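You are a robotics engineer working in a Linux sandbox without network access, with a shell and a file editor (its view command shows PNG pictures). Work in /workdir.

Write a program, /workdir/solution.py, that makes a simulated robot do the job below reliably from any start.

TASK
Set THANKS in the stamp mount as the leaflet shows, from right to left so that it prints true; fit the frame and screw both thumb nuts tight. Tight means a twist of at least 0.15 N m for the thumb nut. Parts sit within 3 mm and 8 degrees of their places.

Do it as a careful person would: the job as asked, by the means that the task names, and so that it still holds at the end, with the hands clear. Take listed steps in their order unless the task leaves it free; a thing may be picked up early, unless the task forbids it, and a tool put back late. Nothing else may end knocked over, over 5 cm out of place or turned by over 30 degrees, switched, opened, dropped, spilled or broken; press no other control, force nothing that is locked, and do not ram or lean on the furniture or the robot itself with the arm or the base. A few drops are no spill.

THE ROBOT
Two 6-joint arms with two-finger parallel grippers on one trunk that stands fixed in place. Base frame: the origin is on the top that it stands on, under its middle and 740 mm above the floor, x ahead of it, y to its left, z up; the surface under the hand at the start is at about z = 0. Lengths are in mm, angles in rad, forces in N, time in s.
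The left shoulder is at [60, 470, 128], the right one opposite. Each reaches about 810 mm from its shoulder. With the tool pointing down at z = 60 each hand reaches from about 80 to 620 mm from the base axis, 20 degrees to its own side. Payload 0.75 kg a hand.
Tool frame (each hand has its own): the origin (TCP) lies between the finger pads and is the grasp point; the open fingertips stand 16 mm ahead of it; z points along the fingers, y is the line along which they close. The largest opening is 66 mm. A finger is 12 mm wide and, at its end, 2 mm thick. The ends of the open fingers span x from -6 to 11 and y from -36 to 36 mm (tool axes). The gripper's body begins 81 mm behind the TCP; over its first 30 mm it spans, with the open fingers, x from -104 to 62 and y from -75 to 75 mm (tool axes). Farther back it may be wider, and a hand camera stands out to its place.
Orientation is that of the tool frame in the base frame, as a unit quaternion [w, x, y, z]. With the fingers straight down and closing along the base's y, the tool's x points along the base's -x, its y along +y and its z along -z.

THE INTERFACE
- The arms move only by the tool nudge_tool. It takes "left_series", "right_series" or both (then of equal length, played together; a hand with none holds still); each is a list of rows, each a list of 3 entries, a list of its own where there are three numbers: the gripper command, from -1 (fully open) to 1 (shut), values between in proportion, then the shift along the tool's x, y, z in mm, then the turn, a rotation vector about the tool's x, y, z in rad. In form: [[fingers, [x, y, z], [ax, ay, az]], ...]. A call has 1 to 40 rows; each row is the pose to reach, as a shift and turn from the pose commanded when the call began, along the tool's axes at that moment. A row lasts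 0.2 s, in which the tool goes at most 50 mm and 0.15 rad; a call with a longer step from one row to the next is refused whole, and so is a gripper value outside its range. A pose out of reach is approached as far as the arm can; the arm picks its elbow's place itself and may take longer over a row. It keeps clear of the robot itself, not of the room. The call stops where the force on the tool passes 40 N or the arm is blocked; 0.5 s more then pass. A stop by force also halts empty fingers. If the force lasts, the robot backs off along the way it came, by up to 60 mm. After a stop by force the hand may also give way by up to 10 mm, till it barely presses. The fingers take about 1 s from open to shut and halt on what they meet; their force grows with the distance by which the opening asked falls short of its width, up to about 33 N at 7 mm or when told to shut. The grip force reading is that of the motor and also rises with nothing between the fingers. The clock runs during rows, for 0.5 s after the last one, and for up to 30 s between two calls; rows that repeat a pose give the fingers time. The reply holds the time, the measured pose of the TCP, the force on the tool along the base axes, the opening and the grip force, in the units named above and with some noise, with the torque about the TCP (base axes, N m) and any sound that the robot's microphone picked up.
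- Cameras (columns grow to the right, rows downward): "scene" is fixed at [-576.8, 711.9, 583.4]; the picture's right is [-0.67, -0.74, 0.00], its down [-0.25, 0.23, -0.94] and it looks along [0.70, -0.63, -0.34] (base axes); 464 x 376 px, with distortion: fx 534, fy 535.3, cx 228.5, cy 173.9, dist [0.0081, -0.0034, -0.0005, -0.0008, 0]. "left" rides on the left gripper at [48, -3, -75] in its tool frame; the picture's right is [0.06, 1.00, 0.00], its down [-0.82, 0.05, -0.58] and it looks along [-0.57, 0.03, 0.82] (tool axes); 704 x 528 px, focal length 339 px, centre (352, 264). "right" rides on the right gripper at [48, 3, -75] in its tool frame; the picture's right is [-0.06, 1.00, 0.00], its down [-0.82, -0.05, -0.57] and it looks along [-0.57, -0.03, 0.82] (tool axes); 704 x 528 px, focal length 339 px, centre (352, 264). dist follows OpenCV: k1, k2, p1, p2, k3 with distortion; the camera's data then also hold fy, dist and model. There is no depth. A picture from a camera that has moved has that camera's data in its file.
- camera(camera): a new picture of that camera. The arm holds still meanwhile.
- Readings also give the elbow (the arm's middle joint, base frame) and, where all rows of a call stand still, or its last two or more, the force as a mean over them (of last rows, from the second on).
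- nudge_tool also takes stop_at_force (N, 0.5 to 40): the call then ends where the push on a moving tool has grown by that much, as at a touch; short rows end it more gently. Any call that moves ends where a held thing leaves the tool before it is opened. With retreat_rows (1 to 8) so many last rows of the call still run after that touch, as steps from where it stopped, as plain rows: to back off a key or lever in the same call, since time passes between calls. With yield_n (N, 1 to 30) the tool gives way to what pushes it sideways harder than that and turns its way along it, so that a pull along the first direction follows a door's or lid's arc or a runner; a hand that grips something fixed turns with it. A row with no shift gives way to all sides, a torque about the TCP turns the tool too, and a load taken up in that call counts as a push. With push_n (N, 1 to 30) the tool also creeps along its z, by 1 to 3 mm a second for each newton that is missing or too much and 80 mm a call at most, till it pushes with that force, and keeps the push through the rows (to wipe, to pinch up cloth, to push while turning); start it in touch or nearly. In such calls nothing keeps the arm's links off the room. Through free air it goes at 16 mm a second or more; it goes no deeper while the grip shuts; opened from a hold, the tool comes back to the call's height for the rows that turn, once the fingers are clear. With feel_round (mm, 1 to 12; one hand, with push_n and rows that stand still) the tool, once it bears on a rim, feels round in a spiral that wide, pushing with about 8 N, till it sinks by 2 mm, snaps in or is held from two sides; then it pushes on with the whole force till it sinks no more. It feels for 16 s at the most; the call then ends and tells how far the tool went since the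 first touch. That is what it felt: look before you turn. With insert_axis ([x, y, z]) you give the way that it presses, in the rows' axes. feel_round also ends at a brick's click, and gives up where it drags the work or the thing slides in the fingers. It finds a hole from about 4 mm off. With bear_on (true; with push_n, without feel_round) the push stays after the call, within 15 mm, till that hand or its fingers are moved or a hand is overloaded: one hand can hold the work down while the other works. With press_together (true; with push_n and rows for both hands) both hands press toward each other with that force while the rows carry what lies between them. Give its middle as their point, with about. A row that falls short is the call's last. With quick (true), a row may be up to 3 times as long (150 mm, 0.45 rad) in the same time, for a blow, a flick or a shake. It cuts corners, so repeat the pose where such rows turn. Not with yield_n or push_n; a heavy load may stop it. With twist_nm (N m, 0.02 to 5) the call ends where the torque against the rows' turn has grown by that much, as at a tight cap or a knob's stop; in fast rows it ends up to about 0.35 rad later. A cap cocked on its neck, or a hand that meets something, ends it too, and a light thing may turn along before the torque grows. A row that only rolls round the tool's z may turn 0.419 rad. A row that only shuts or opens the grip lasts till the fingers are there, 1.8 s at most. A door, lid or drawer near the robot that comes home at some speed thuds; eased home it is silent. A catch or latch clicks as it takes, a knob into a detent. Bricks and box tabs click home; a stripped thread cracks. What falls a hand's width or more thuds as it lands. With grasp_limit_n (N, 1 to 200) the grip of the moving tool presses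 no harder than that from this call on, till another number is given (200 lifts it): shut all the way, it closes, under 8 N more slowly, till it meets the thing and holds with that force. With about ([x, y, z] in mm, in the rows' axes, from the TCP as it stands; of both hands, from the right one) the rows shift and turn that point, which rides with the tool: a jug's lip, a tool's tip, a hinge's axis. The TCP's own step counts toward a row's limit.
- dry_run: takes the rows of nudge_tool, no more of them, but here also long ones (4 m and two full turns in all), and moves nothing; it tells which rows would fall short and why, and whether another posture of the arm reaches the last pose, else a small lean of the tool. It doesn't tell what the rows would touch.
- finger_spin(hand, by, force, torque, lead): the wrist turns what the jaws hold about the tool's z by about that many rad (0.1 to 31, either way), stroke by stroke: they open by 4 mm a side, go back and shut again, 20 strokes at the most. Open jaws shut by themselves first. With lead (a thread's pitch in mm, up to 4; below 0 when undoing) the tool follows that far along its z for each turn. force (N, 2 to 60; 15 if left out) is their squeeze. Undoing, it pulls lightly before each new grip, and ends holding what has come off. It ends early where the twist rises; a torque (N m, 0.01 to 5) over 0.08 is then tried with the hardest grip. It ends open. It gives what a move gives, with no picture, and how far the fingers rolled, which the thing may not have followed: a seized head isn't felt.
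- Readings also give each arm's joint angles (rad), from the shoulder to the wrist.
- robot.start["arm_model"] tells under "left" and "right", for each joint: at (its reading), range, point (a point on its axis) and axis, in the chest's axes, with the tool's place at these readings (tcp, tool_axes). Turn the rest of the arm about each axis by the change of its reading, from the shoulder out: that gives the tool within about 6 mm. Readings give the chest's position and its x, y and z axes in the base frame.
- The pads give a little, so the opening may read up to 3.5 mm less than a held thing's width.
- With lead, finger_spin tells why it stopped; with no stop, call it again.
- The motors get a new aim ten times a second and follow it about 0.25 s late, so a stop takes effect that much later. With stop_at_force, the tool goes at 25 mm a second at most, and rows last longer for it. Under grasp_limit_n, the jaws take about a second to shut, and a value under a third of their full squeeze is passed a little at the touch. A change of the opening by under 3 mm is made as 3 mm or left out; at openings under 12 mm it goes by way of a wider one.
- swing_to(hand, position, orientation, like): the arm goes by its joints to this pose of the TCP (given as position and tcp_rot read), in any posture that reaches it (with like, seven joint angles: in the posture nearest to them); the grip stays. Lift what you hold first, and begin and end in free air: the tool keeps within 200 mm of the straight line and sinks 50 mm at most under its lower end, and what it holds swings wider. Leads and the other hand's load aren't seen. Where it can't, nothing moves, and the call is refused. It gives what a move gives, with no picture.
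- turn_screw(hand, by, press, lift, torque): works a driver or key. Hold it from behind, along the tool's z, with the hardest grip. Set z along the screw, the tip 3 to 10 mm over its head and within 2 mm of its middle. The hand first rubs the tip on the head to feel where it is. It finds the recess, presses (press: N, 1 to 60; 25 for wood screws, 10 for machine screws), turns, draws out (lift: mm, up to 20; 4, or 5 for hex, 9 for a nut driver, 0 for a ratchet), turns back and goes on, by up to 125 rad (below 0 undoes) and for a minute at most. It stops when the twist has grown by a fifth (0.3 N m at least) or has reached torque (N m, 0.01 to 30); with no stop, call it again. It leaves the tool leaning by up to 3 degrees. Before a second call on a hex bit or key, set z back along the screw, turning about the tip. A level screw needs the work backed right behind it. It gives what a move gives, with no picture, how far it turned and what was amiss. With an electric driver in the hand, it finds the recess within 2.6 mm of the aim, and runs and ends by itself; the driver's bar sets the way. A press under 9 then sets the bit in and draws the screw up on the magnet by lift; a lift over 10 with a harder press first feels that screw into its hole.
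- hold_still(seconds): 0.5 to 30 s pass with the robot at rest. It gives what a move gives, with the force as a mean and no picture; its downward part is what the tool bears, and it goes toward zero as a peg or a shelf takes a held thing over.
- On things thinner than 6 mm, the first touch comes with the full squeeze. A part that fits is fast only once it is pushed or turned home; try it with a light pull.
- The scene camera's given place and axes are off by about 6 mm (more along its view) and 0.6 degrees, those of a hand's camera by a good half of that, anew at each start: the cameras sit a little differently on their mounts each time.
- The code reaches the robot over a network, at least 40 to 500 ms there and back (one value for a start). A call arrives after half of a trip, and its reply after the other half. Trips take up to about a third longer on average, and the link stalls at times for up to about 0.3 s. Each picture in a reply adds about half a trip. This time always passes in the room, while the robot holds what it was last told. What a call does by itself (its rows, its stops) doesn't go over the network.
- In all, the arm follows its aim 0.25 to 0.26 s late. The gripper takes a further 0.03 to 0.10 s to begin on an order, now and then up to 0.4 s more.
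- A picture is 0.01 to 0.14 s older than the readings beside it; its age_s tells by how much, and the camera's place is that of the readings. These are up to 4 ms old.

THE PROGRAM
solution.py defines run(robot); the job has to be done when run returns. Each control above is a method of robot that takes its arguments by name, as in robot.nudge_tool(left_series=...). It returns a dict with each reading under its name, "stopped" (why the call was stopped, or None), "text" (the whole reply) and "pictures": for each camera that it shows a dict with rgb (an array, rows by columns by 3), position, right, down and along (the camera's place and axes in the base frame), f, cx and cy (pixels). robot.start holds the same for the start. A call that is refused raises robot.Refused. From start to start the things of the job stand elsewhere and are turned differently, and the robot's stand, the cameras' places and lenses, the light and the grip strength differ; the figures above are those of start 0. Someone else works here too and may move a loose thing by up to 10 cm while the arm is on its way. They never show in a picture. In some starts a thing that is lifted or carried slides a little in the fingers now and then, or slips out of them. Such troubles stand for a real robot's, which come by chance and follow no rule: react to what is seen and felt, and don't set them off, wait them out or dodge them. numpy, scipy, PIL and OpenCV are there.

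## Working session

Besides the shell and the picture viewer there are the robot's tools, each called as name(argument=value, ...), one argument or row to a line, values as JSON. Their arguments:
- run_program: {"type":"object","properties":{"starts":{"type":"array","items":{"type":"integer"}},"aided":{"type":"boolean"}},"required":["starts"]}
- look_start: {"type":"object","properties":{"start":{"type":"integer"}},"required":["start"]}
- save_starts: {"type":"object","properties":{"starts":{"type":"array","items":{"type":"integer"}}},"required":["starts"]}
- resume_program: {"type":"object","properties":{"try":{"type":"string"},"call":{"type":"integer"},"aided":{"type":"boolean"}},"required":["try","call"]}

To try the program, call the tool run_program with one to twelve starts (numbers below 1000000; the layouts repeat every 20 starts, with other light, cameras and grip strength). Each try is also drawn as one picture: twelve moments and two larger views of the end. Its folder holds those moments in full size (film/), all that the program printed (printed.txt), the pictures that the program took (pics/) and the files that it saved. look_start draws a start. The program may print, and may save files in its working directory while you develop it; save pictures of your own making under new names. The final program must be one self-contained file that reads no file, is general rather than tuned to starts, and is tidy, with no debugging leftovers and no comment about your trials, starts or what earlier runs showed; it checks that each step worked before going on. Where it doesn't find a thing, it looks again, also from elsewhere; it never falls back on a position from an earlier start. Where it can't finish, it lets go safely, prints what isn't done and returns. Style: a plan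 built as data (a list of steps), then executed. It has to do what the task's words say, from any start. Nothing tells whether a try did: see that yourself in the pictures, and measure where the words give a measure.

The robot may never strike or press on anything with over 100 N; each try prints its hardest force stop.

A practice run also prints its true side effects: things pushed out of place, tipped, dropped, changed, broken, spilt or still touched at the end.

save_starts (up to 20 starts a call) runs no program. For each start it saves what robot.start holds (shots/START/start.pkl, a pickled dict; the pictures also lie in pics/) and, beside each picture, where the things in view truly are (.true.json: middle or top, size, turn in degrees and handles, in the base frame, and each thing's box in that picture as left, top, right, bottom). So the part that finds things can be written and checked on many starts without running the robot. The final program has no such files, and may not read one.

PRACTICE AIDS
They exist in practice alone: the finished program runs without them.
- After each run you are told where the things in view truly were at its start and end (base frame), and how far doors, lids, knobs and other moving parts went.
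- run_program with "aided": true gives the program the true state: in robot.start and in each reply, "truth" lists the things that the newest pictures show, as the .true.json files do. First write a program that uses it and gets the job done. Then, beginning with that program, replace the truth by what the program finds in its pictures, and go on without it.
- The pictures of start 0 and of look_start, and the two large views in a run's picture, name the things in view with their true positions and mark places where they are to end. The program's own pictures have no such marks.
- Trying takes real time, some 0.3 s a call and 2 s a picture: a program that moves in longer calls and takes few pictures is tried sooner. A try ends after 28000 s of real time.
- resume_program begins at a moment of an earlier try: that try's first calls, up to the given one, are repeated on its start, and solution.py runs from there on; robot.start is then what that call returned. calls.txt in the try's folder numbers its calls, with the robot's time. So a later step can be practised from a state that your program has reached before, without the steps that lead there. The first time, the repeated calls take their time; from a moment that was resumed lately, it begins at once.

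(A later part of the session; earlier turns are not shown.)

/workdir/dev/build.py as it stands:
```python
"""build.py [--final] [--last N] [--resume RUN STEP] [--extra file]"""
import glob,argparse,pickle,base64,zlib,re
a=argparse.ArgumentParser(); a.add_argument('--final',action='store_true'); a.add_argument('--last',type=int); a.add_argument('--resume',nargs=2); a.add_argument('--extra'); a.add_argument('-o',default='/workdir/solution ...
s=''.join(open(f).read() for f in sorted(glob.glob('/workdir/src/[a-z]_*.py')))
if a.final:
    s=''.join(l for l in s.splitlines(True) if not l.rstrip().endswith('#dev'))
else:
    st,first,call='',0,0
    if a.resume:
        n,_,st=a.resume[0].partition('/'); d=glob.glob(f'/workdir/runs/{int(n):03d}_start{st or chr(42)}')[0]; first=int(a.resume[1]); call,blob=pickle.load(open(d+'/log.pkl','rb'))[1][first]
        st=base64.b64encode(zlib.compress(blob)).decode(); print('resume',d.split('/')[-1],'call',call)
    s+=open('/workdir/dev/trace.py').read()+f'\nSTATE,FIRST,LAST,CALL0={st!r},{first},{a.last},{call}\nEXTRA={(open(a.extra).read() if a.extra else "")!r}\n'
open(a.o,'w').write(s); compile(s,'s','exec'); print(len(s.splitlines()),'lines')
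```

```bash
cd /workdir; cat src/j_fit.py src/z_run.py; cat dev/trace.py dev/x_drop.py dev/brief.py dev/ed.py
```

```text
# ---------------------------------------------------------------- seeing how the parts sit

# For each kind of part: where it is sought round its seat, how freely it is then fitted, and how far off it may sit.
IN_MOUNT = dict.fromkeys(LETTERS, (grid(around(1, 1), np.arange(-3, 7, 0.75), (0, 4, 8), [0], [0], [0]),
                                   (1, 1.5, 0.6, 0.01, 0.01, 0.03), (2, 3.0, 1.5, 0.05, 0.05, 0.07)))
IN_MOUNT["frame"] = (grid([0], [0], np.arange(0, 20, 1.5), around(0.12, 0.015), [0], [0]),
                     (1, 1, 1.5, 0.02, 0.005, 0.01), (2, 2.5, 1.5, 0.015, 0.05, 0.05))
IN_MOUNT["nut"] = (grid([0], [0], np.arange(0, 8, 0.5), [0], [0], [0]),
                   (0.4, 0.4, 1.5, 0.003, 0.003, 0.001), (2, 2, 2.2, 0.05, 0.05, np.pi))


class Inspector(Carrier):
    def see_mount(self, view, without=None):
        """The place of the mount's body, which has some play in its plate, as this picture shows it."""
        guess = self.places["mount"]
        offsets = grid(around(4, 0.8), around(4, 0.8), around(1.5, 1.5), [0], [0], [0])
        fit = view.search(self.stamp("mount", without), guess, offsets, 1.5, (2, 2, 1.5, 0.0005, 0.0005, 0.01))
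        offsets = grid(around(3, 0.5), around(1, 0.5), [0], [0], [0], around(0.02, 0.005))
        fit = view.search(self.stamp("body", without), fit.place, offsets, 1.0, (1, 1, 0.7, 0.003, 0.003, 0.015))
        note('mount', dd(difference(guess, fit.place)), fit.hits, fit.share)  #dev
        if not fit.sound(0.45, 25):
            raise Trouble("the mount does not show where it was")
        return fit.place

    def home(self, name):
        """The seat nearest to where the fitted part lies."""
        return min(self.seats(name), key=lambda seat: norm((seat - self.fitted[name])[:2] * (9, 9, 9, 1)))

    def is_home(self, name):
        home, place = self.home(name), self.fitted[name]
        return (abs(np.r_[(place - home)[:3, 3], turn_between(home, place)]) < IN_MOUNT[kind_of(name)][2]).all()

    def see_fitted(self, hand, doubtful=None):
        """Looks into the mount and notes how the parts lie. Gives its place, and the parts seen at their seats."""
        view, seated = hand.look(), set()
        if doubtful:
            view.covers = [(FITTED_SHAPES[kind_of(doubtful)], self.places["mount"] @ self.fitted[doubtful])]
        mount = self.see_mount(view, doubtful)
        for name in self.fitted:
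            guess, (offsets, slack, _) = mount @ self.home(name), IN_MOUNT[kind_of(name)]
            if name == "frame" or apart(view.camera, guess) < 0.85 * (view.camera[2, 3] - guess[2, 3]):
                view.covers = [(self.stamp("mount", without=name), mount)]
                shape = FITTED_SHAPES[kind_of(name)]
                fit = view.refine(shape, guess, slack, (3, 2, 2), mount[:3, :3])
                if not fit.sound(0.85, 28):
                    fit = view.search(shape, guess, offsets, 1.0, slack, mount[:3, :3])
                if fit.sound(0.4 if name in NUTS else 0.6, 28):
                    self.fitted[name] = inverse(mount) @ fit.place
                    self.places[name] = self.places["mount"] @ self.fitted[name]
                    seated |= {name} if self.is_home(name) else set()
                if fit.hits: note('   fitted', name, inverse(mount) @ fit.place, fit.hits, fit.share, name in seated, truth(name))  #dev
        return mount, seated

    def look_along(self, y):
        """Brings a hand over that point of the mount's axis, with its camera looking toward the middle."""
        goal = self.places["mount"] @ pointing_down((0, y, CLEAR_HEIGHT + 5), -np.sign(y) * np.pi / 2)
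        for hand in sorted(self.hands, key=lambda hand: norm(goal[:3, 3] - hand.pivots[0])):
            if hand.reaches(goal):
                self.travel(hand, goal, opening=WIDEST)
                return hand
        raise Trouble("no hand reaches the mount")

    def check(self, *names):
        """Makes sure that the parts sit at their seats; those that don't are to be done again, if nothing covers them."""
        doubts = set(names)
        ends = [1.35 * self.fitted[name][1, 3] for name in names if name in NUTS]
        for y in (*ends, *((45, -45, 10, -10) if doubts - set(NUTS) else np.multiply(ends, 0.8))):
            doubts -= self.see_fitted(self.look_along(y))[1]
            if not doubts:
                return
        for name in doubts:
            if name in NUTS:
                self.done.discard(("tighten", name))
            elif not set(self.fitted) & (set(NUTS) if name == "frame" else {"frame"}):
                self.take_back(name)
        raise Trouble(f"not seen at its seat: {', '.join(sorted(doubts))}")

    def take_back(self, name):
        del self.fitted[name]
        self.done.discard(("fit", name))


# ---------------------------------------------------------------- fitting the parts

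# Where a part is aimed on its first and later tries to go in, in mm from its seat.
AIMS = [(0, 0), (0, 0), (0, 0.8), (0, -0.8), (0.8, 0), (-0.8, 0), (0, 0), (0, 1.6), (0, -1.6), (0, 0)]
# Twists as the wrist reads them, which is with about 0.05 N m of its own friction.
FIRM_TWIST, LEAST_TWIST = 0.3, 0.23
STROKE = 2.6
NUT_GRIP = grips(4.5, 26, [0], 0)[0]
TRIES = 5


class Job(Inspector):
    def fit(self, name):
        self.look_for(name)
        place = inverse(self.places["mount"]) @ self.places[name]
        if name in NUTS and name not in self.fitted and min(apart(place, seat) for seat in self.seats(name)) < 5:
            self.fitted[name] = place
        if name in self.fitted:
            return None if name in NUTS else self.check(name)
        load = self.take(name)
        for _ in range(3):
            if load.seat is None:
                self.put_down(load)
                load = self.take(name)
        if load.seat is None:
            raise Trouble(f"no hand can bring {name} to its seat")
        return {"frame": self.set_frame, "nut": self.set_nut}.get(kind_of(name), self.set_block)(load)

    def hover(self, load, aim):
        """Brings the thing to aim, in the mount's axes, and sees both anew. Gives the mount's place."""
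        self.travel(load.hand, self.places["mount"] @ aim @ load.grasp)
        load.move(self.places["mount"] @ aim, speed=90)
        return self.see_mount(self.inspect_load(load))

    def peck(self, load, mount, goal, clear, step):
        """Lowers the thing to goal from that far above it; where it catches, lifts it and aims anew."""
        lead = np.zeros(3)
        for aim in (moved(goal, (x, y, 0)) for x, y in AIMS):
            load.move(moved(mount @ raised(aim, clear), lead), speed=40)
            mount = self.see_mount(self.inspect_load(load))
            if self.lower(load, moved(mount @ aim, lead), step) < 2.2:
                return mount
            lead[:2] = np.clip(lead[:2] + 0.6 * (mount @ aim - load.place)[:2, 3], -4, 4)
        raise Trouble(f"{load.name} does not go in")

    def leave(self, load):
        self.fitted[load.name] = load.seat
        self.places[load.name] = self.places["mount"] @ load.seat
        self.let_go(load)
        if load.name not in self.see_fitted(load.hand, load.name)[1]:
            self.check(load.name)

    def set_block(self, load):
        """Sets the block in where there is room, and slides it to the right against the one before."""
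        def aside(y, z):
            return moved(load.seat, (0, y, z))

        index, rim = WORD.index(load.name), MOUNT_TOP - RECESS_FLOOR
        before, after = WORD[index - 1:index], WORD[index + 1:index + 2]
        short = max(0, (self.fitted[before] - self.home(before))[1, 3]) if before in self.fitted else 0
        room = 0.5 if after in self.fitted else 3.5 + short
        mount = self.hover(load, aside(room, 38))
        load.move(mount @ aside(room, 31), mount @ aside(room, rim + 8), speed=50)
        if not after:
            room = 0.5
            load.move(mount @ aside(-short, rim + 5), speed=20)
        mount = self.peck(load, mount, aside(room, 2.5), rim + 1, 3.2)
        for lead in (2.5, 4.5, 6.5):
            load.move(mount @ aside(-lead, 1.5), speed=20, pressing=True)
            note('slid', dd(difference(mount @ load.seat, load.place)), force(load.hand), truth(load.name))  #dev
            if (inverse(mount) @ load.place - load.seat)[1, 3] < 0.5:
                break
        load.move(mount @ aside(-lead, -1.2), speed=20, pressing=True)
        self.leave(load)

    def set_frame(self, load):
        """Threads the frame onto the studs as far as the fingertips under it allow, and lets it slide home."""
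        mount = self.hover(load, raised(load.seat, 34))
        height = max(0, MOUNT_TOP + 1.5 - carry(load.seat @ load.grasp, FINGERTIP)[2])
        self.peck(load, mount, raised(load.seat, height), 23 - height, 2.6)
        note('frame let go', dd(difference(mount @ load.seat, load.place)), truth('frame'))  #dev
        self.leave(load)

    def set_nut(self, load):
        """Puts the nut onto its stud and gives it a first turn."""
        start = raised(load.seat, STUD_TOP - NUT_SEAT - 5)
        self.peck(load, self.hover(load, raised(start, 31)), start, 10, 2.6)
        self.fitted[load.name], self.places[load.name], self.load = start, self.places["mount"] @ start, None
        self.stroke(load.name, load.hand)

    def grip_nut(self, name, hand, mount):
        """Comes down on the nut on its stud with the wrist turned back, and shuts the fingers."""
        yaw = yaw_of(hand.tool @ inverse(NUT_GRIP.grasp)) + hand.wound + STROKE
        self.fitted[name] = at_height(self.fitted[name], max(self.fitted[name][2, 3], NUT_SEAT))
        goal = upright(carry(mount, self.fitted[name][:3, 3]), yaw) @ NUT_GRIP.grasp
        hand.rise(goal[2, 3] + 16, speed=80)
        hand.move(raised(goal, 16), opening=NUT_GRIP.opening)
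        error = hand.settle(goal, (2.2, 2.5, 2.0), speed=40)
        note('grip', dd(error), truth(name), truth('mount'))  #dev
        if (abs(error[:3]) > 3.5).any():
            raise Trouble(f"the fingers do not get round {name}")
        hand.set_jaws(0)
        if not holds(hand, NUT_GRIP):
            if hand.opening < 15:
                self.take_back(name)
                self.lose(name, self.places[name])
            raise Trouble(f"the grasp on {name} missed")

    def stroke(self, name, hand, gently=False):
        """Turns the gripped nut as far as the wrist goes, or till it is firm, and lets go. Gives the highest twist."""
        start, readings, twists = hand.wound, [0.0], [0.0]
        hand.relax(press=4)
        free = not gently and hand.roll(STROKE - start, twist_nm=0.1)
        self.fitted[name] = raised(self.fitted[name], (start - hand.wound) / (2 * np.pi))
        note('stroke', hand.wound - start, hand.tool, hand.opening, force(hand), self.fitted[name][2, 3], truth(name), truth('mount'))  #dev
        while not free and len(twists) < 17 and hand.wound < 2.98 and max(twists) < min(FIRM_TWIST, twists[-1] + 0.1):
            hand.roll(0.035)
            readings.append(hand.twist)
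            twists.append(np.mean(readings[-2:]))
            note('tighten', hand.twist, hand.opening, truth(name), truth('mount'))  #dev
        hand.set_jaws(NUT_GRIP.opening + 3)
        return max(twists)

    def tighten(self, name):
        """Turns the nut down till two grips running find it firm, and sees that it bears on the frame."""
        hand = self.look_along(self.fitted[name][1, 3])
        mount, _ = self.see_fitted(hand, name)
        twists = [0.0, 0.0]
        while min(twists[-2:]) < LEAST_TWIST:
            if len(twists) > 18:
                raise Trouble(f"{name} does not come tight")
            self.grip_nut(name, hand, mount)
            twists.append(self.stroke(name, hand, gently=twists[-1] >= LEAST_TWIST))
        self.check(name)
        print(f"The {name} is tight: the wrist read {twists[-2]:.2f} and {twists[-1]:.2f} N m.")

    def recover(self):
        """Empties the hands after a trouble: puts down what is still held, or notes where it fell."""
        load = self.load
        if load and holds(load.hand, load.grip):
            return self.put_down(load)
        self.load = None
        if load and load.seat is not None and apart(load.place, self.places["mount"] @ load.seat) < 8:
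            self.fitted[load.name] = load.seat
            self.places[load.name] = self.places["mount"] @ load.seat
        elif load:
            self.lose(load.name, load.place)
        for hand in self.hands:
            if hand.grip > 0.9:
                hand.set_jaws(min(hand.opening + 12, WIDEST))
            hand.rise(CLEAR_HEIGHT, speed=80)
        return None

    def attempt(self, action, *arguments):
        """Tells whether the action went through, and says why if it did not."""
        try:
            action(*arguments)
        except (Trouble, self.robot.Refused) as trouble:
            print(f"{' '.join([action.__name__, *arguments])}: {trouble}")
            note('TROUBLE', action.__name__, *arguments, trouble)  #dev
            return False
        return True

    def clear(self):
        """Lowers whatever is still held till it bears on something, lets go, and takes the hands away."""
        if load := self.load:
            with suppress(Trouble):
                self.lower(load, at_height(load.place, 0), 3.2)
            self.let_go(load)
        for hand in self.hands:
            self.park(hand)

    def execute(self, plan):
        """Does the first step that is not done, until none is left or one has failed too often."""
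        failures = Counter()
        while (step := next((step for step in plan if step not in self.done), None)) and failures[step] < TRIES:
            checkpoint(self, step)  #dev
            if self.attempt(getattr(self, step[0]), *step[1:]):
                self.done.add(step)
            else:
                failures[step] += 1
                if not any(self.attempt(self.recover) for _ in range(3)):
                    break
        checkpoint(self, ('end',))  #dev
        self.attempt(self.clear)
        left = [" ".join(step) for step in plan if step not in self.done]
        print(f"Not done: {'; '.join(left)}." if left else f"{WORD} is set, the frame is on and both nuts are tight.")


PLAN = [
    ("survey",),
    *(("fit", letter) for letter in WORD),
    ("check", *WORD),
    ("fit", "frame"),
    *((step, nut) for nut in NUTS for step in ("fit", "tighten")),
    ("check", *WORD, "frame", *NUTS),
]


def run(robot):
    Job(robot).execute(PLAN)


# ---- dev only
import pickle as _pickle, base64 as _b64, time as _time, zlib as _zlib, traceback as _tb
np.set_printoptions(precision=2, suppress=True, linewidth=200)
class Trace:
    def __init__(s, robot):
        s.r, s.log, s.start, s.Refused = robot, [], robot.start, robot.Refused
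        s.truth, s.pics, s.states, s.t = robot.start.get('truth'), 0, {}, 0
        s.log.append(('start', {}, s.slim(robot.start)))
    def slim(s, rep):
        return {**rep, 'pictures': {k: {a: b for a, b in v.items() if a != 'rgb'} for k, v in rep.get('pictures', {}).items()}}
    def __getattr__(s, m):
        def call(**kw):
            rep = getattr(s.r, m)(**kw); s.log.append((m, kw, s.slim(rep)))
            s.truth = rep.get('truth') or s.truth; s.t = rep.get('time_s', s.t); s.pics += m == 'camera'
            if m != 'camera': s.last = rep
            if rep['stopped'] or 'short by' in rep['text'] or m == 'finger_spin' or 'sound' in rep['text']:
                note('REPLY', m, rep['stopped'], [l for l in rep['text'].split('\n') if not l.startswith(('left_', 'right_', 'chest', 'time_s', 'left joints', 'right joints'))])
            return rep
        return call
TRACE = None
def note(*a):
    f = lambda x: f'{x:.2f}' if isinstance(x, (float, np.floating)) else (show(x) if isinstance(x, np.ndarray) and x.shape == (4, 4) else str(x))
    if not TRACE: return print(*map(f, a))
    print(f'[{len(TRACE.log) - 1 + CALL0} p{TRACE.pics} {TRACE.t:.0f}s]', *map(f, a), file=open('notes.txt', 'a'))
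def show(p):
    return f'<{p[0,3]:.1f} {p[1,3]:.1f} {p[2,3]:.1f} y{np.degrees(yaw_of(p if p[2,2] > 0 else p @ pose(axes=DOWN))):.1f} t{np.degrees(p[0,2]):.1f},{np.degrees(p[1,2]):.1f}>'
def dd(d): return '(' + ' '.join(f'{x:.1f}' for x in d[:3]) + ' | ' + ' '.join(f'{x:.1f}' for x in np.degrees(d[3:])) + ')'
def truth(name):
    key = {'frame': 'metal frame', 'mount': 'stamp mount'}.get(name, 'thumb nut' if 'nut' in name else f'letter {name.lower()} block')
    return ['{:.0f},{:.0f},{:.0f}/{:.0f}/{:.0f}'.format(*t['centre'], t['yaw'], t['tilt']) for t in (TRACE and TRACE.truth) or [] if t['name'] == key]
def force(hand): return TRACE.last[hand.name + '_ft_force'], TRACE.last[hand.name + '_moment']
def dump_state(job):
    d = lambda o, skip: {k: v for k, v in vars(o).items() if k not in skip}
    return _pickle.dumps((d(job, ('hands', 'robot', 'load')), [d(h, ('robot',)) for h in job.hands]))
def load_state(blob, robot):
    j, hs = _pickle.loads(blob); job = Job.__new__(Job); vars(job).update(j); job.robot = robot; job.hands = []; job.load = None; job.done = j.get('done', set()); job.traces = j.get('traces', {})
    for h in hs:
        o = Hand.__new__(Hand); vars(o).update(h); o.robot = robot; job.hands.append(o)
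    if isinstance(job.fitted, list): job.fitted = {n: job.seats(n)[0] for n in job.fitted}
    return job
def checkpoint(job, k):
    if TRACE:
        n = max(TRACE.states, default=FIRST - 1) + 1
        TRACE.states[n] = (len(TRACE.log) - 1 + CALL0, dump_state(job)); note('==== STEP', n, *k)
def run(robot):
    global TRACE
    TRACE = Trace(robot); t0 = _time.process_time()
    try:
        job = load_state(_zlib.decompress(_b64.b64decode(STATE)), TRACE) if STATE else Job(TRACE)
        if EXTRA: exec(EXTRA, {**globals(), 'job': job})
        else: job.execute(PLAN[:LAST])
    except Exception:
        note(_tb.format_exc()); print(_tb.format_exc()[-200:])
    finally:
        note('END cpu', _time.process_time() - t0)
        _pickle.dump((TRACE.log, TRACE.states), open('log.pkl', 'wb'))
# practice only: lets go of things on the way, to exercise the recovery
rng = np.random.default_rng(int(abs(TRACE.start['left_position'][0] * 1000 + TRACE.start['right_position'][1] * 77)))
due = {n: rng.choice([0, 1, 2], p=[.3, .55, .15]) for n in (*WORD, 'frame', *NUTS) if rng.random() < .5}
note('DROPS', due)
plain = Hand.play
def play(self, steps, **options):
    load = job.load
    if load and load.hand is self and load.name in due and len(steps) >= 4:
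        due[load.name] -= 1
        if due[load.name] < 0:
            del due[load.name]
            k = len(steps) - 1 if len(steps) < 8 else int(rng.integers(3, len(steps)))
            g = 1 - 2 * (self.opening + 14) / WIDEST
            series = [[self.grip if i < k - 2 else g, s[:3].tolist(), s[3:].tolist()] for i, s in enumerate(steps[:k + 1])]
            self.read(self.robot.nudge_tool(**{self.name + '_series': series}))
            self.aim, self.aim_known = self.command_for(self.joints, 0), False
            self.set_jaws(0)
            self.robot.camera(camera=self.name)
            note('DROPPED', load.name, load.place, truth(load.name))
            raise Trouble('let go on purpose')
    return plain(self, steps, **options)
Hand.play = play
job.execute(PLAN)
"""brief.py RUN [starts]: one line per start: per step seconds, pecks(p), relay(R), slides(s), settle retries(o), troubles"""
import sys,glob,re
run=int(sys.argv[1]); 
for d in sorted(glob.glob(f'/workdir/runs/{run:03d}_start*'),key=lambda d:int(d.split('start')[-1])):
    s=d.split('start')[-1]
    if sys.argv[2:] and s not in sys.argv[2:]: continue
    try: L=open(d+'/notes.txt').read().splitlines()
    except OSError: continue
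    steps=[]; tr=[]
    for l in L:
        m=re.match(r'\[(\d+) p(\d+) (\d+)s\] (.*)',l)
        if not m: tr.append('   '+l[:150]); continue
        t,x=int(m[3]),m[4]
        if x.startswith('==== STEP'):
            w=x.split(); steps.append(dict(n=w[2],name=(w[3][:2] if w[3]!='fit' else '')+(w[4][:2] if len(w)>4 and w[3]!='check' else ''),t=t,held=0,R=0,s=[],o=0,h='',tw=[]))
            continue
        if not steps: continue
        c=steps[-1]
        if x.startswith('approach'): c['h']+=x.split(' left ')[1:] and 'l' or 'r'
        if x.startswith('held'):
            c['held']+=1; v=list(map(float,re.search(r'\((.*?)\)',x)[1].replace('|','').split()))
            if max(map(abs,v[:3]))>1.9 or max(map(abs,v[3:]))>4: c['s'].append('%.0f,%.0f,%.0f/%.0f'%(*v[:3],max(map(abs,v[3:]))))
        if x.startswith('relay'): c['R']+=1
        if x.startswith('settle off'): c['o']+=1
        if x.startswith('TROUBLE'): tr.append(f'   #{c["n"]} c{m[1]} p{m[2]} '+x[8:].replace('did not get through its move: ','').replace('; the commanded pose is now the measured one','')[:130])
        if x.startswith('REPLY') and 'sound' in x: tr.append(f'   #{c["n"]} c{m[1]} '+x[x.index('sound')-10:][:70])
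        if x.startswith('END'): cpu=x.split()[-1]
    out=[]
    for a,b in zip(steps,steps[1:]):
        p=a['held']-a['R']-1
        out.append(a['name']+(':'+a['h'] if a['h'] not in('','r') else '')+('R'*a['R'])+(f' p{p}' if p>1 else '')+(f' o{a["o"]}' if a['o']>1 else '')+(' s'+';'.join(a['s']) if a['s'] else ''))
    print(f'{s}: {t}s cpu{cpu} |',' | '.join(out)); print(*tr,sep='\n',end='\n' if tr else '')
def sub(f,a,b,n=1):
    f='/workdir/src/'+f; s=open(f).read(); assert a in s,(f,a); open(f,'w').write(s.replace(a,b) if n==0 else s.replace(a,b,n))
def between(f,a,b,new):
    """replace from marker a up to (not incl.) marker b (None: end)"""
    f='/workdir/src/'+f; s=open(f).read(); i=s.index(a); j=len(s) if b is None else s.index(b,i); open(f,'w').write(s[:i]+new+s[j:])
```

```bash
cd /workdir; python3 dev/build.py --final; cat dev/lib.py dev/t_fallen.py; for s in 301 305 306 309 312 300 302 303 304 318; do echo == $s; grep -hE "DROPPED|fallen|TROUBLE" runs/023_start$s/notes.txt | cut -c1-170 | head -12; done
```

```text
1655 lines
import glob
for _f in sorted(glob.glob('/workdir/src/[a-z]_*.py'))+['/workdir/dev/trace.py']: exec(compile(open(_f).read(),_f,'exec'))
import pickle,json
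from PIL import Image
CALL0=0
class FakeRobot:
    Refused=RuntimeError
    def __init__(s,start): s.start=start
def rundir(n):
    n,_,st=str(n).partition('/'); return glob.glob(f'/workdir/runs/{int(n):03d}_start{st or chr(42)}')[0]
class Replay:
    """returns the logged replies of a run in order (optionally from a checkpoint)"""
    Refused=RuntimeError
    def __init__(s,n,step=None):
        s.d=rundir(n); s.log,s.states=pickle.load(open(s.d+'/log.pkl','rb')); s.k=0
        fs=[f for f in sorted(glob.glob(s.d+'/pics/*.png')) if not f.split('/')[-1].startswith('000')]
        cams=[i for i,l in enumerate(s.log) if l[0]=='camera']; s.files=dict(zip(cams,fs[len(fs)-len(cams):])); s.cams=cams
        s.start=s.log[0][2]; s.call0=min([c for c,_ in s.states.values()] or [0])
        if step is not None: s.k=s.states[step][0]-s.call0
    def reply(s,k):
        m,kw,rep=s.log[k]
        if m=='camera': rep={**rep,'pictures':{c:{**p,'rgb':np.array(Image.open(s.files[k]).convert('RGB'))} for c,p in rep['pictures'].items()}}
        return rep
    def __getattr__(s,m):
        def call(**kw):
            s.k+=1
            assert s.log[s.k][0]==m,(s.k,m,s.log[s.k][0])
            return s.reply(s.k)
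        return call
    def job(s,step=None): return load_state(s.states[max(s.states) if step is None else step][1],s)
    def view(s,job,p):
        """p-th picture (from 1)"""
        k=s.cams[p-1]; name=s.log[k][1]['camera']; h=[h for h in job.hands if h.name==name][0]
        h.read([l[2] for l in s.log[:k] if name+'_position' in l[2]][-1]); s.k=k-1; return h.look()
def draw(view,items,scale=2,crop=None,gamma=0.8):
    im=(255*np.clip(view.image[...,::-1]/255,0,1)**gamma).astype(np.uint8); im=cv2.resize(im,None,fx=scale,fy=scale,interpolation=cv2.INTER_CUBIC)
    for k,(shape,place) in enumerate(items):
        for p in view.outline(shape,place)[1]: cv2.circle(im,tuple(np.clip(((p+.5)*scale-.5)*16,-1e6,1e6).astype(int)),12,[(0,255,0),(255,255,0),(255,0,255),(0,255,255)][k%4],-1,cv2.LINE_AA,4)
    return im if crop is None else im[crop[1]*scale:crop[3]*scale,crop[0]*scale:crop[2]*scale]
exec(open('dev/lib.py').read())
import time,sys
rows=[]
for n,step,name,ps in eval(sys.argv[1]):
    r=Replay(n); job=r.job(step); vs=[r.view(job,p) for p in ps]
    pt=job.traces.get(name); pt=job.places.pop(name)[:3,3] if pt is None else pt
    st=[s for v in vs for s in job.strays(name,v,pt)]; kind=kind_of(name)
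    _,v,px=max(st,key=lambda s:s[0]); t=time.time(); f=find_fallen(kind,vs,v,px)
    print(n,len(st),show(f.place),carry(f.place,14*UP),f'tilt {np.degrees(tilt_of(f.place)):.0f}',f.hits,round(f.share,2),round(time.time()-t))
    ims=[]
    for v in vs:
        g=v.refine(SHAPES[kind],f.place,(2.5,2.5,1.5,.01,.01,.01),(5,3,2,2))
        x,y=v.project(carry(f.place,14*UP)).astype(int); x=np.clip(x,60,644); y=np.clip(y,45,483); ims.append(draw(v,[(SHAPES[kind],g.place)],3,(x-60,y-45,x+60,y+45)))
    rows.append(np.hstack(ims+[ims[0]*0]*(3-len(ims))))
cv2.imwrite('/tmp/v.png',np.vstack(rows))
== 301
[60 p19 101s] DROPPED H <101.8 -210.1 62.0 y-44.9 t0.2,0.0> ['96,-218,14/-46/0']
[60 p19 101s] TROUBLE fit H let go on purpose
[118 p31 196s] DROPPED N <289.3 -56.2 63.7 y-90.7 t-0.0,-0.1> ['281,-83,61/99/0']
[118 p31 196s] TROUBLE fit N let go on purpose
[131 p35 224s] TROUBLE fit N not seen at its seat: N
[138 p36 239s] TROUBLE fit N the grasp on N missed
[146 p37 250s] TROUBLE fit N the grasp on N missed
[178 p45 306s] TROUBLE fit N not seen at its seat: N
== 305
[179 p38 306s] DROPPED S <211.0 -288.4 61.6 y45.6 t-9.8,-3.5> ['227,-342,9/-144/90']
[179 p38 306s] TROUBLE fit S let go on purpose
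[188 p41 323s] fallen S 3 1 <239.3 -331.1 9.6 y48.1 t-37.9,-41.8> 188 0.41 [ 230.08 -341.34   12.02] ['227,-342,9/-144/90']
[236 p63 390s] TROUBLE fit S S is not to be found
[284 p85 450s] TROUBLE fit S S is not to be found
[332 p107 510s] TROUBLE fit S S is not to be found
[380 p129 570s] TROUBLE fit S S is not to be found
== 306
[40 p15 77s] DROPPED T <344.4 -106.6 61.5 y-83.7 t0.7,-1.1> ['464,-35,9/110/90']
[40 p15 77s] TROUBLE fit T let go on purpose
[50 p18 101s] fallen T 3 1 <457.4 -21.7 9.6 y-69.6 t19.9,-53.7> 255 0.72 [462.3  -34.83   9.74] ['464,-35,9/110/90']
[68 p20 148s] TROUBLE fit T the right hand did not get through its move: it fell short
[70 p20 150s] TROUBLE fit T the right hand did not get through its move: it fell short
[72 p20 153s] TROUBLE fit T the right hand did not get through its move: it fell short
[74 p20 155s] TROUBLE fit T the right hand did not get through its move: it fell short
== 309
[63 p19 104s] DROPPED H <314.3 -151.2 61.6 y-37.2 t0.3,0.1> ['230,-195,13/86/104']
[63 p19 104s] TROUBLE fit H let go on purpose
[72 p22 122s] fallen H 3 4 <218.0 -195.1 16.6 y-90.1 t55.9,-2.2> 209 0.66 [ 231.63 -195.62   13.52] ['230,-195,13/86/104']
[198 p46 347s] DROPPED S <337.5 -21.9 32.3 y-90.4 t0.3,0.2> ['335,-24,38/-90/14']
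[198 p46 347s] TROUBLE fit S let go on purpose
[257 p58 450s] DROPPED frame <256.6 -75.4 80.3 y34.3 t-0.1,0.4> ['240,-77,14/-81/0']
[257 p58 450s] TROUBLE fit frame let go on purpose
[296 p67 520s] DROPPED first nut <206.3 -97.4 70.8 y37.5 t-0.0,-0.3> ['295,106,6/61/0', '148,-155,6/179/0']
[296 p67 520s] TROUBLE fit first nut let go on purpose
[305 p70 537s] fallen first nut 3 3 <150.4 -155.5 0.2 y-29.9 t0.5,1.1> 234 0.98 [ 150.51 -155.22   14.2 ] ['295,106,6/61/0', '148,-155,6/179/0']
[427 p78 837s] DROPPED second nut <202.8 43.0 72.5 y0.0 t-0.1,-0.0> ['246,86,13/45/90', '336,22,35/-80/0']
[427 p78 837s] TROUBLE fit second nut let go on purpose
== 312
[40 p15 67s] DROPPED T <341.4 -40.0 63.4 y60.3 t-0.2,0.2> ['352,-15,14/84/0']
[40 p15 67s] TROUBLE fit T let go on purpose
[78 p22 129s] DROPPED H <284.6 -194.4 62.6 y-90.2 t-0.2,0.1> ['285,-184,36/96/18']
[78 p22 129s] TROUBLE fit H let go on purpose
[91 p26 156s] TROUBLE fit H not seen at its seat: H
[103 p30 185s] fallen H 3 3 <285.6 -182.2 22.7 y-83.8 t-11.1,-1.3> 307 0.56 [ 282.88 -182.52   36.46] ['285,-184,36/96/18']
[197 p46 358s] DROPPED K <386.8 -98.0 63.1 y-149.0 t-0.0,-0.3> ['386,-99,14/-147/0']
[197 p46 358s] TROUBLE fit K let go on purpose
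[289 p64 515s] DROPPED first nut <270.7 53.9 65.5 y-0.0 t0.3,0.5> ['272,53,6/164/0', '335,-436,6/108/0']
[289 p64 515s] TROUBLE fit first nut let go on purpose
[416 p72 837s] DROPPED second nut <286.6 -273.9 70.7 y82.5 t0.1,-0.1> ['286,-77,35/-123/0', '306,-324,6/163/0']
[416 p72 837s] TROUBLE fit second nut let go on purpose
== 300
[40 p15 75s] DROPPED T <271.7 -79.8 63.5 y-30.1 t-0.1,-0.1> ['234,-60,21/0/51']
[40 p15 75s] TROUBLE fit T let go on purpose
[49 p18 94s] fallen T 3 3 <256.1 -57.6 21.3 y-170.5 t-57.3,-1.5> 169 0.42 [242.12 -58.02  21.34] ['234,-60,21/0/51']
[49 p18 94s] fallen T 3 3 <256.4 -56.9 21.6 y178.4 t-57.3,0.3> 168 0.42 [242.42 -56.81  21.38] ['234,-60,21/0/51']
[49 p18 94s] fallen T 3 3 <231.8 -62.7 9.2 y86.8 t6.0,-1.2> 194 0.37 [233.23 -62.98  23.17] ['234,-60,21/0/51']
[90 p35 195s] fallen T 3 3 <226.7 -62.9 -2.1 y-0.8 t-10.7,4.0> 227 0.46 [224.05 -61.98  11.64] ['234,-60,21/0/51']
[90 p35 195s] fallen T 3 3 <247.3 -61.4 18.8 y176.3 t-56.8,-0.0> 222 0.51 [233.46 -61.43  16.87] ['234,-60,21/0/51']
[90 p35 195s] fallen T 3 3 <226.7 -63.3 -3.4 y-1.5 t-7.4,4.3> 208 0.42 [224.92 -62.21  10.43] ['234,-60,21/0/51']
[131 p52 299s] fallen T 3 3 <226.3 -61.8 1.6 y-0.9 t-11.2,2.9> 205 0.42 [223.56 -61.15  15.35] ['234,-60,21/0/51']
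[131 p52 299s] fallen T 3 3 <231.5 -61.9 0.3 y89.4 t-7.0,-2.3> 231 0.46 [229.82 -62.5   14.2 ] ['234,-60,21/0/51']
[131 p52 299s] fallen T 3 3 <227.0 -62.0 -1.2 y-1.2 t-11.6,3.1> 225 0.45 [224.14 -61.26  12.5 ] ['234,-60,21/0/51']
[172 p69 399s] fallen T 3 3 <245.8 -60.8 21.8 y-176.5 t-56.9,-0.1> 198 0.45 [231.93 -60.8   23.51] ['234,-60,21/0/51']
== 302
[41 p15 74s] DROPPED T <355.0 108.4 61.5 y67.9 t0.4,0.0> ['387,143,14/85/0']
[41 p15 74s] TROUBLE fit T let go on purpose
[93 p24 164s] DROPPED H <499.1 -319.3 62.1 y64.3 t-0.2,-0.3> ['523,-321,14/65/0']
[93 p24 164s] TROUBLE fit H let go on purpose
[157 p35 286s] DROPPED N <333.4 -60.5 62.1 y-91.0 t0.0,-0.3> ['336,-75,61/96/0']
[157 p35 286s] TROUBLE fit N let go on purpose
[170 p39 315s] TROUBLE fit N not seen at its seat: N
[182 p43 345s] fallen N 3 2 <335.7 -80.1 46.7 y94.4 t1.3,0.0> 419 0.76 [336.02 -80.09  60.66] ['336,-75,61/96/0']
[238 p53 454s] DROPPED S <400.5 197.2 62.6 y43.8 t0.3,0.5> ['397,203,14/45/0']
[238 p53 454s] TROUBLE fit S let go on purpose
[280 p62 534s] DROPPED frame <242.8 -119.8 83.6 y-0.4 t-0.3,-0.4> ['242,-118,14/-90/0']
[280 p62 534s] TROUBLE fit frame let go on purpose
== 303
[40 p15 67s] DROPPED T <250.6 145.5 63.2 y48.5 t-0.5,0.5> ['233,131,9/-137/90']
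[40 p15 67s] TROUBLE fit T let go on purpose
[49 p18 86s] fallen T 3 1 <246.0 137.7 8.3 y44.1 t-42.5,-38.3> 234 0.60 [235.56 128.39   7.7 ] ['233,131,9/-137/90']
[142 p35 233s] DROPPED N <459.3 -394.2 63.2 y77.7 t-0.2,0.0> ['459,-388,14/77/0']
[142 p35 233s] TROUBLE fit N let go on purpose
[249 p56 418s] DROPPED first nut <335.4 -268.1 72.6 y-0.1 t-0.3,-0.1> ['159,9,6/86/0', '337,-263,6/23/0']
[249 p56 418s] TROUBLE fit first nut let go on purpose
== 304
[40 p15 64s] DROPPED T <261.0 -150.6 62.6 y-53.0 t-0.1,0.1> ['189,-204,14/-12/0']
[40 p15 64s] TROUBLE fit T let go on purpose
[193 p46 316s] TROUBLE fit frame the right hand did not get through its move: stopped in row 5 (right hand): the held thing left the tool; the commanded pose is now the m
[237 p56 399s] DROPPED first nut <331.1 22.7 41.9 y29.9 t0.4,0.5> ['279,246,6/130/0', '334,21,41/-160/0']
[237 p56 399s] TROUBLE fit first nut let go on purpose
[240 p56 404s] TROUBLE recover the right hand did not get through its move: stopped in row 4 (right hand): the held thing left the tool; the commanded pose is now the mea
[251 p59 427s] fallen first nut 3 3 <334.2 21.9 37.1 y165.2 t0.9,-0.2> 191 0.71 [334.39  21.87  51.06] ['279,246,6/130/0', '336,21,41/-160/0']
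[357 p63 704s] DROPPED second nut <206.7 87.8 69.9 y0.1 t-0.1,-0.1> ['259,186,6/140/0', '336,22,35/-174/0']
[357 p63 704s] TROUBLE fit second nut let go on purpose
== 318
[41 p15 68s] DROPPED T <330.8 -115.5 61.4 y-90.2 t0.1,0.1> ['385,-164,15/0/108']
[41 p15 68s] TROUBLE fit T let go on purpose
[54 p19 93s] TROUBLE fit T not seen at its seat: T
[66 p23 120s] fallen T 3 1 <374.6 -177.8 10.7 y-128.6 t33.8,46.1> 177 0.42 [ 382.8  -166.53    9.63] ['385,-164,15/0/108']
[114 p45 188s] TROUBLE fit T T is not to be found
[162 p67 248s] TROUBLE fit T T is not to be found
[210 p89 308s] TROUBLE fit T T is not to be found
```

```bash
cd /workdir; grep -l "not seen at its seat" runs/02[123]_*/notes.txt; for f in $(grep -l "not seen at its seat" runs/02[12]_*/notes.txt); do echo == $f; n=$(grep -m1 "not seen at its seat" $f | awk '{print $NF}'); grep -B22 -A5 -m1 "not seen at its seat" $f | grep -E "fitted $n|spot|TROUBLE|slid" | cut -c1-150 | tail -5; done
```

```text
runs/021_start101/notes.txt
runs/021_start11/notes.txt
runs/021_start117/notes.txt
runs/021_start118/notes.txt
runs/021_start119/notes.txt
runs/021_start9/notes.txt
runs/023_start301/notes.txt
runs/023_start302/notes.txt
runs/023_start312/notes.txt
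runs/023_start318/notes.txt
== runs/021_start101/notes.txt
[98 p27 142s]    fitted A <0.3 -8.1 17.3 y-90.0 t0.1,0.3> 46 0.96 False ['285,-79,32/-90/0']
[101 p28 149s]    fitted A <0.3 -7.9 17.5 y-90.1 t0.1,-0.0> 43 0.90 False ['285,-79,32/-90/0']
[104 p29 156s]    fitted A <0.3 -8.1 17.4 y-90.0 t0.1,0.1> 47 0.98 False ['285,-79,32/-90/0']
[104 p29 156s] TROUBLE fit A not seen at its seat: A
[108 p30 164s] spot A <289.4 -76.7 17.7 y-90.5 t0.0,-0.0> 133 0.89 ['285,-79,32/-90/0']
== runs/021_start11/notes.txt
[131 p33 226s]    fitted N <-0.0 8.0 20.9 y-90.1 t-0.0,0.5> 58 0.97 False ['335,-60,32/90/0']
[134 p34 233s]    fitted N <-0.1 10.8 18.0 y-90.0 t0.1,0.2> 56 0.93 False ['335,-60,32/90/0']
[137 p35 242s]    fitted N <-0.1 10.8 17.6 y-89.9 t-0.0,0.1> 58 0.97 False ['335,-60,32/90/0']
[137 p35 242s] TROUBLE fit N not seen at its seat: N
[141 p36 251s] spot N <341.0 -56.3 17.2 y-89.7 t0.1,-0.0> 137 0.90 ['335,-60,32/90/0']
== runs/021_start117/notes.txt
[159 p45 249s]    fitted N <0.0 11.6 17.3 y-90.7 t-0.1,0.3> 58 0.97 False ['334,-160,32/-91/0']
[162 p46 256s]    fitted N <0.0 11.9 18.1 y-90.3 t0.0,0.2> 60 1.00 False ['334,-160,32/-91/0']
[165 p47 265s]    fitted N <-0.1 11.6 17.5 y-90.5 t0.0,0.2> 60 1.00 False ['334,-160,32/-91/0']
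[165 p47 265s] TROUBLE fit N not seen at its seat: N
[169 p48 274s] spot N <335.0 -159.1 17.6 y-90.6 t0.1,-0.1> 145 0.91 ['334,-160,32/-91/0']
== runs/021_start118/notes.txt
[57 p19 101s]    fitted T <0.4 -46.4 17.9 y-89.7 t0.1,-0.0> 43 0.98 False ['335,-117,32/-90/0']
[60 p20 109s]    fitted T <0.4 -46.5 17.6 y-90.0 t0.1,0.0> 44 1.00 False ['335,-117,32/-90/0']
[63 p21 117s]    fitted T <0.4 -46.4 17.6 y-90.1 t0.1,-0.0> 43 0.98 False ['335,-117,32/-90/0']
[63 p21 117s] TROUBLE fit T not seen at its seat: T
[67 p22 126s] spot T <331.7 -116.3 18.0 y-90.0 t0.2,-0.1> 141 0.88 ['335,-117,32/-90/0']
== runs/021_start119/notes.txt
[87 p26 160s]    fitted H <0.4 -26.3 17.5 y-90.1 t0.1,0.2> 60 1.00 False ['335,-98,32/-90/0']
[90 p27 167s]    fitted H <0.3 -26.1 17.8 y-89.8 t0.1,0.2> 60 1.00 False ['335,-98,32/-90/0']
[93 p28 175s]    fitted H <0.3 -26.3 17.9 y-90.3 t0.1,0.1> 58 0.97 False ['335,-98,32/-90/0']
[93 p28 175s] TROUBLE fit H not seen at its seat: H
[97 p29 184s] spot H <332.1 -96.5 18.2 y-89.5 t-0.2,-0.2> 169 0.97 ['335,-98,32/-90/0']
== runs/021_start9/notes.txt
[58 p19 92s]    fitted T <-0.3 -45.4 17.5 y-89.7 t-0.1,-0.0> 41 0.93 False ['334,-116,32/-90/0']
[61 p20 99s]    fitted T <-0.3 -45.5 17.4 y-89.7 t0.0,-0.1> 44 1.00 False ['334,-116,32/-90/0']
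[64 p21 107s]    fitted T <-0.3 -45.5 17.4 y-90.0 t-0.1,-0.0> 44 1.00 False ['334,-116,32/-90/0']
[64 p21 107s] TROUBLE fit T not seen at its seat: T
[68 p22 115s] spot T <333.2 -114.2 18.0 y-89.7 t0.4,0.1> 125 0.80 ['334,-116,32/-90/0']
```

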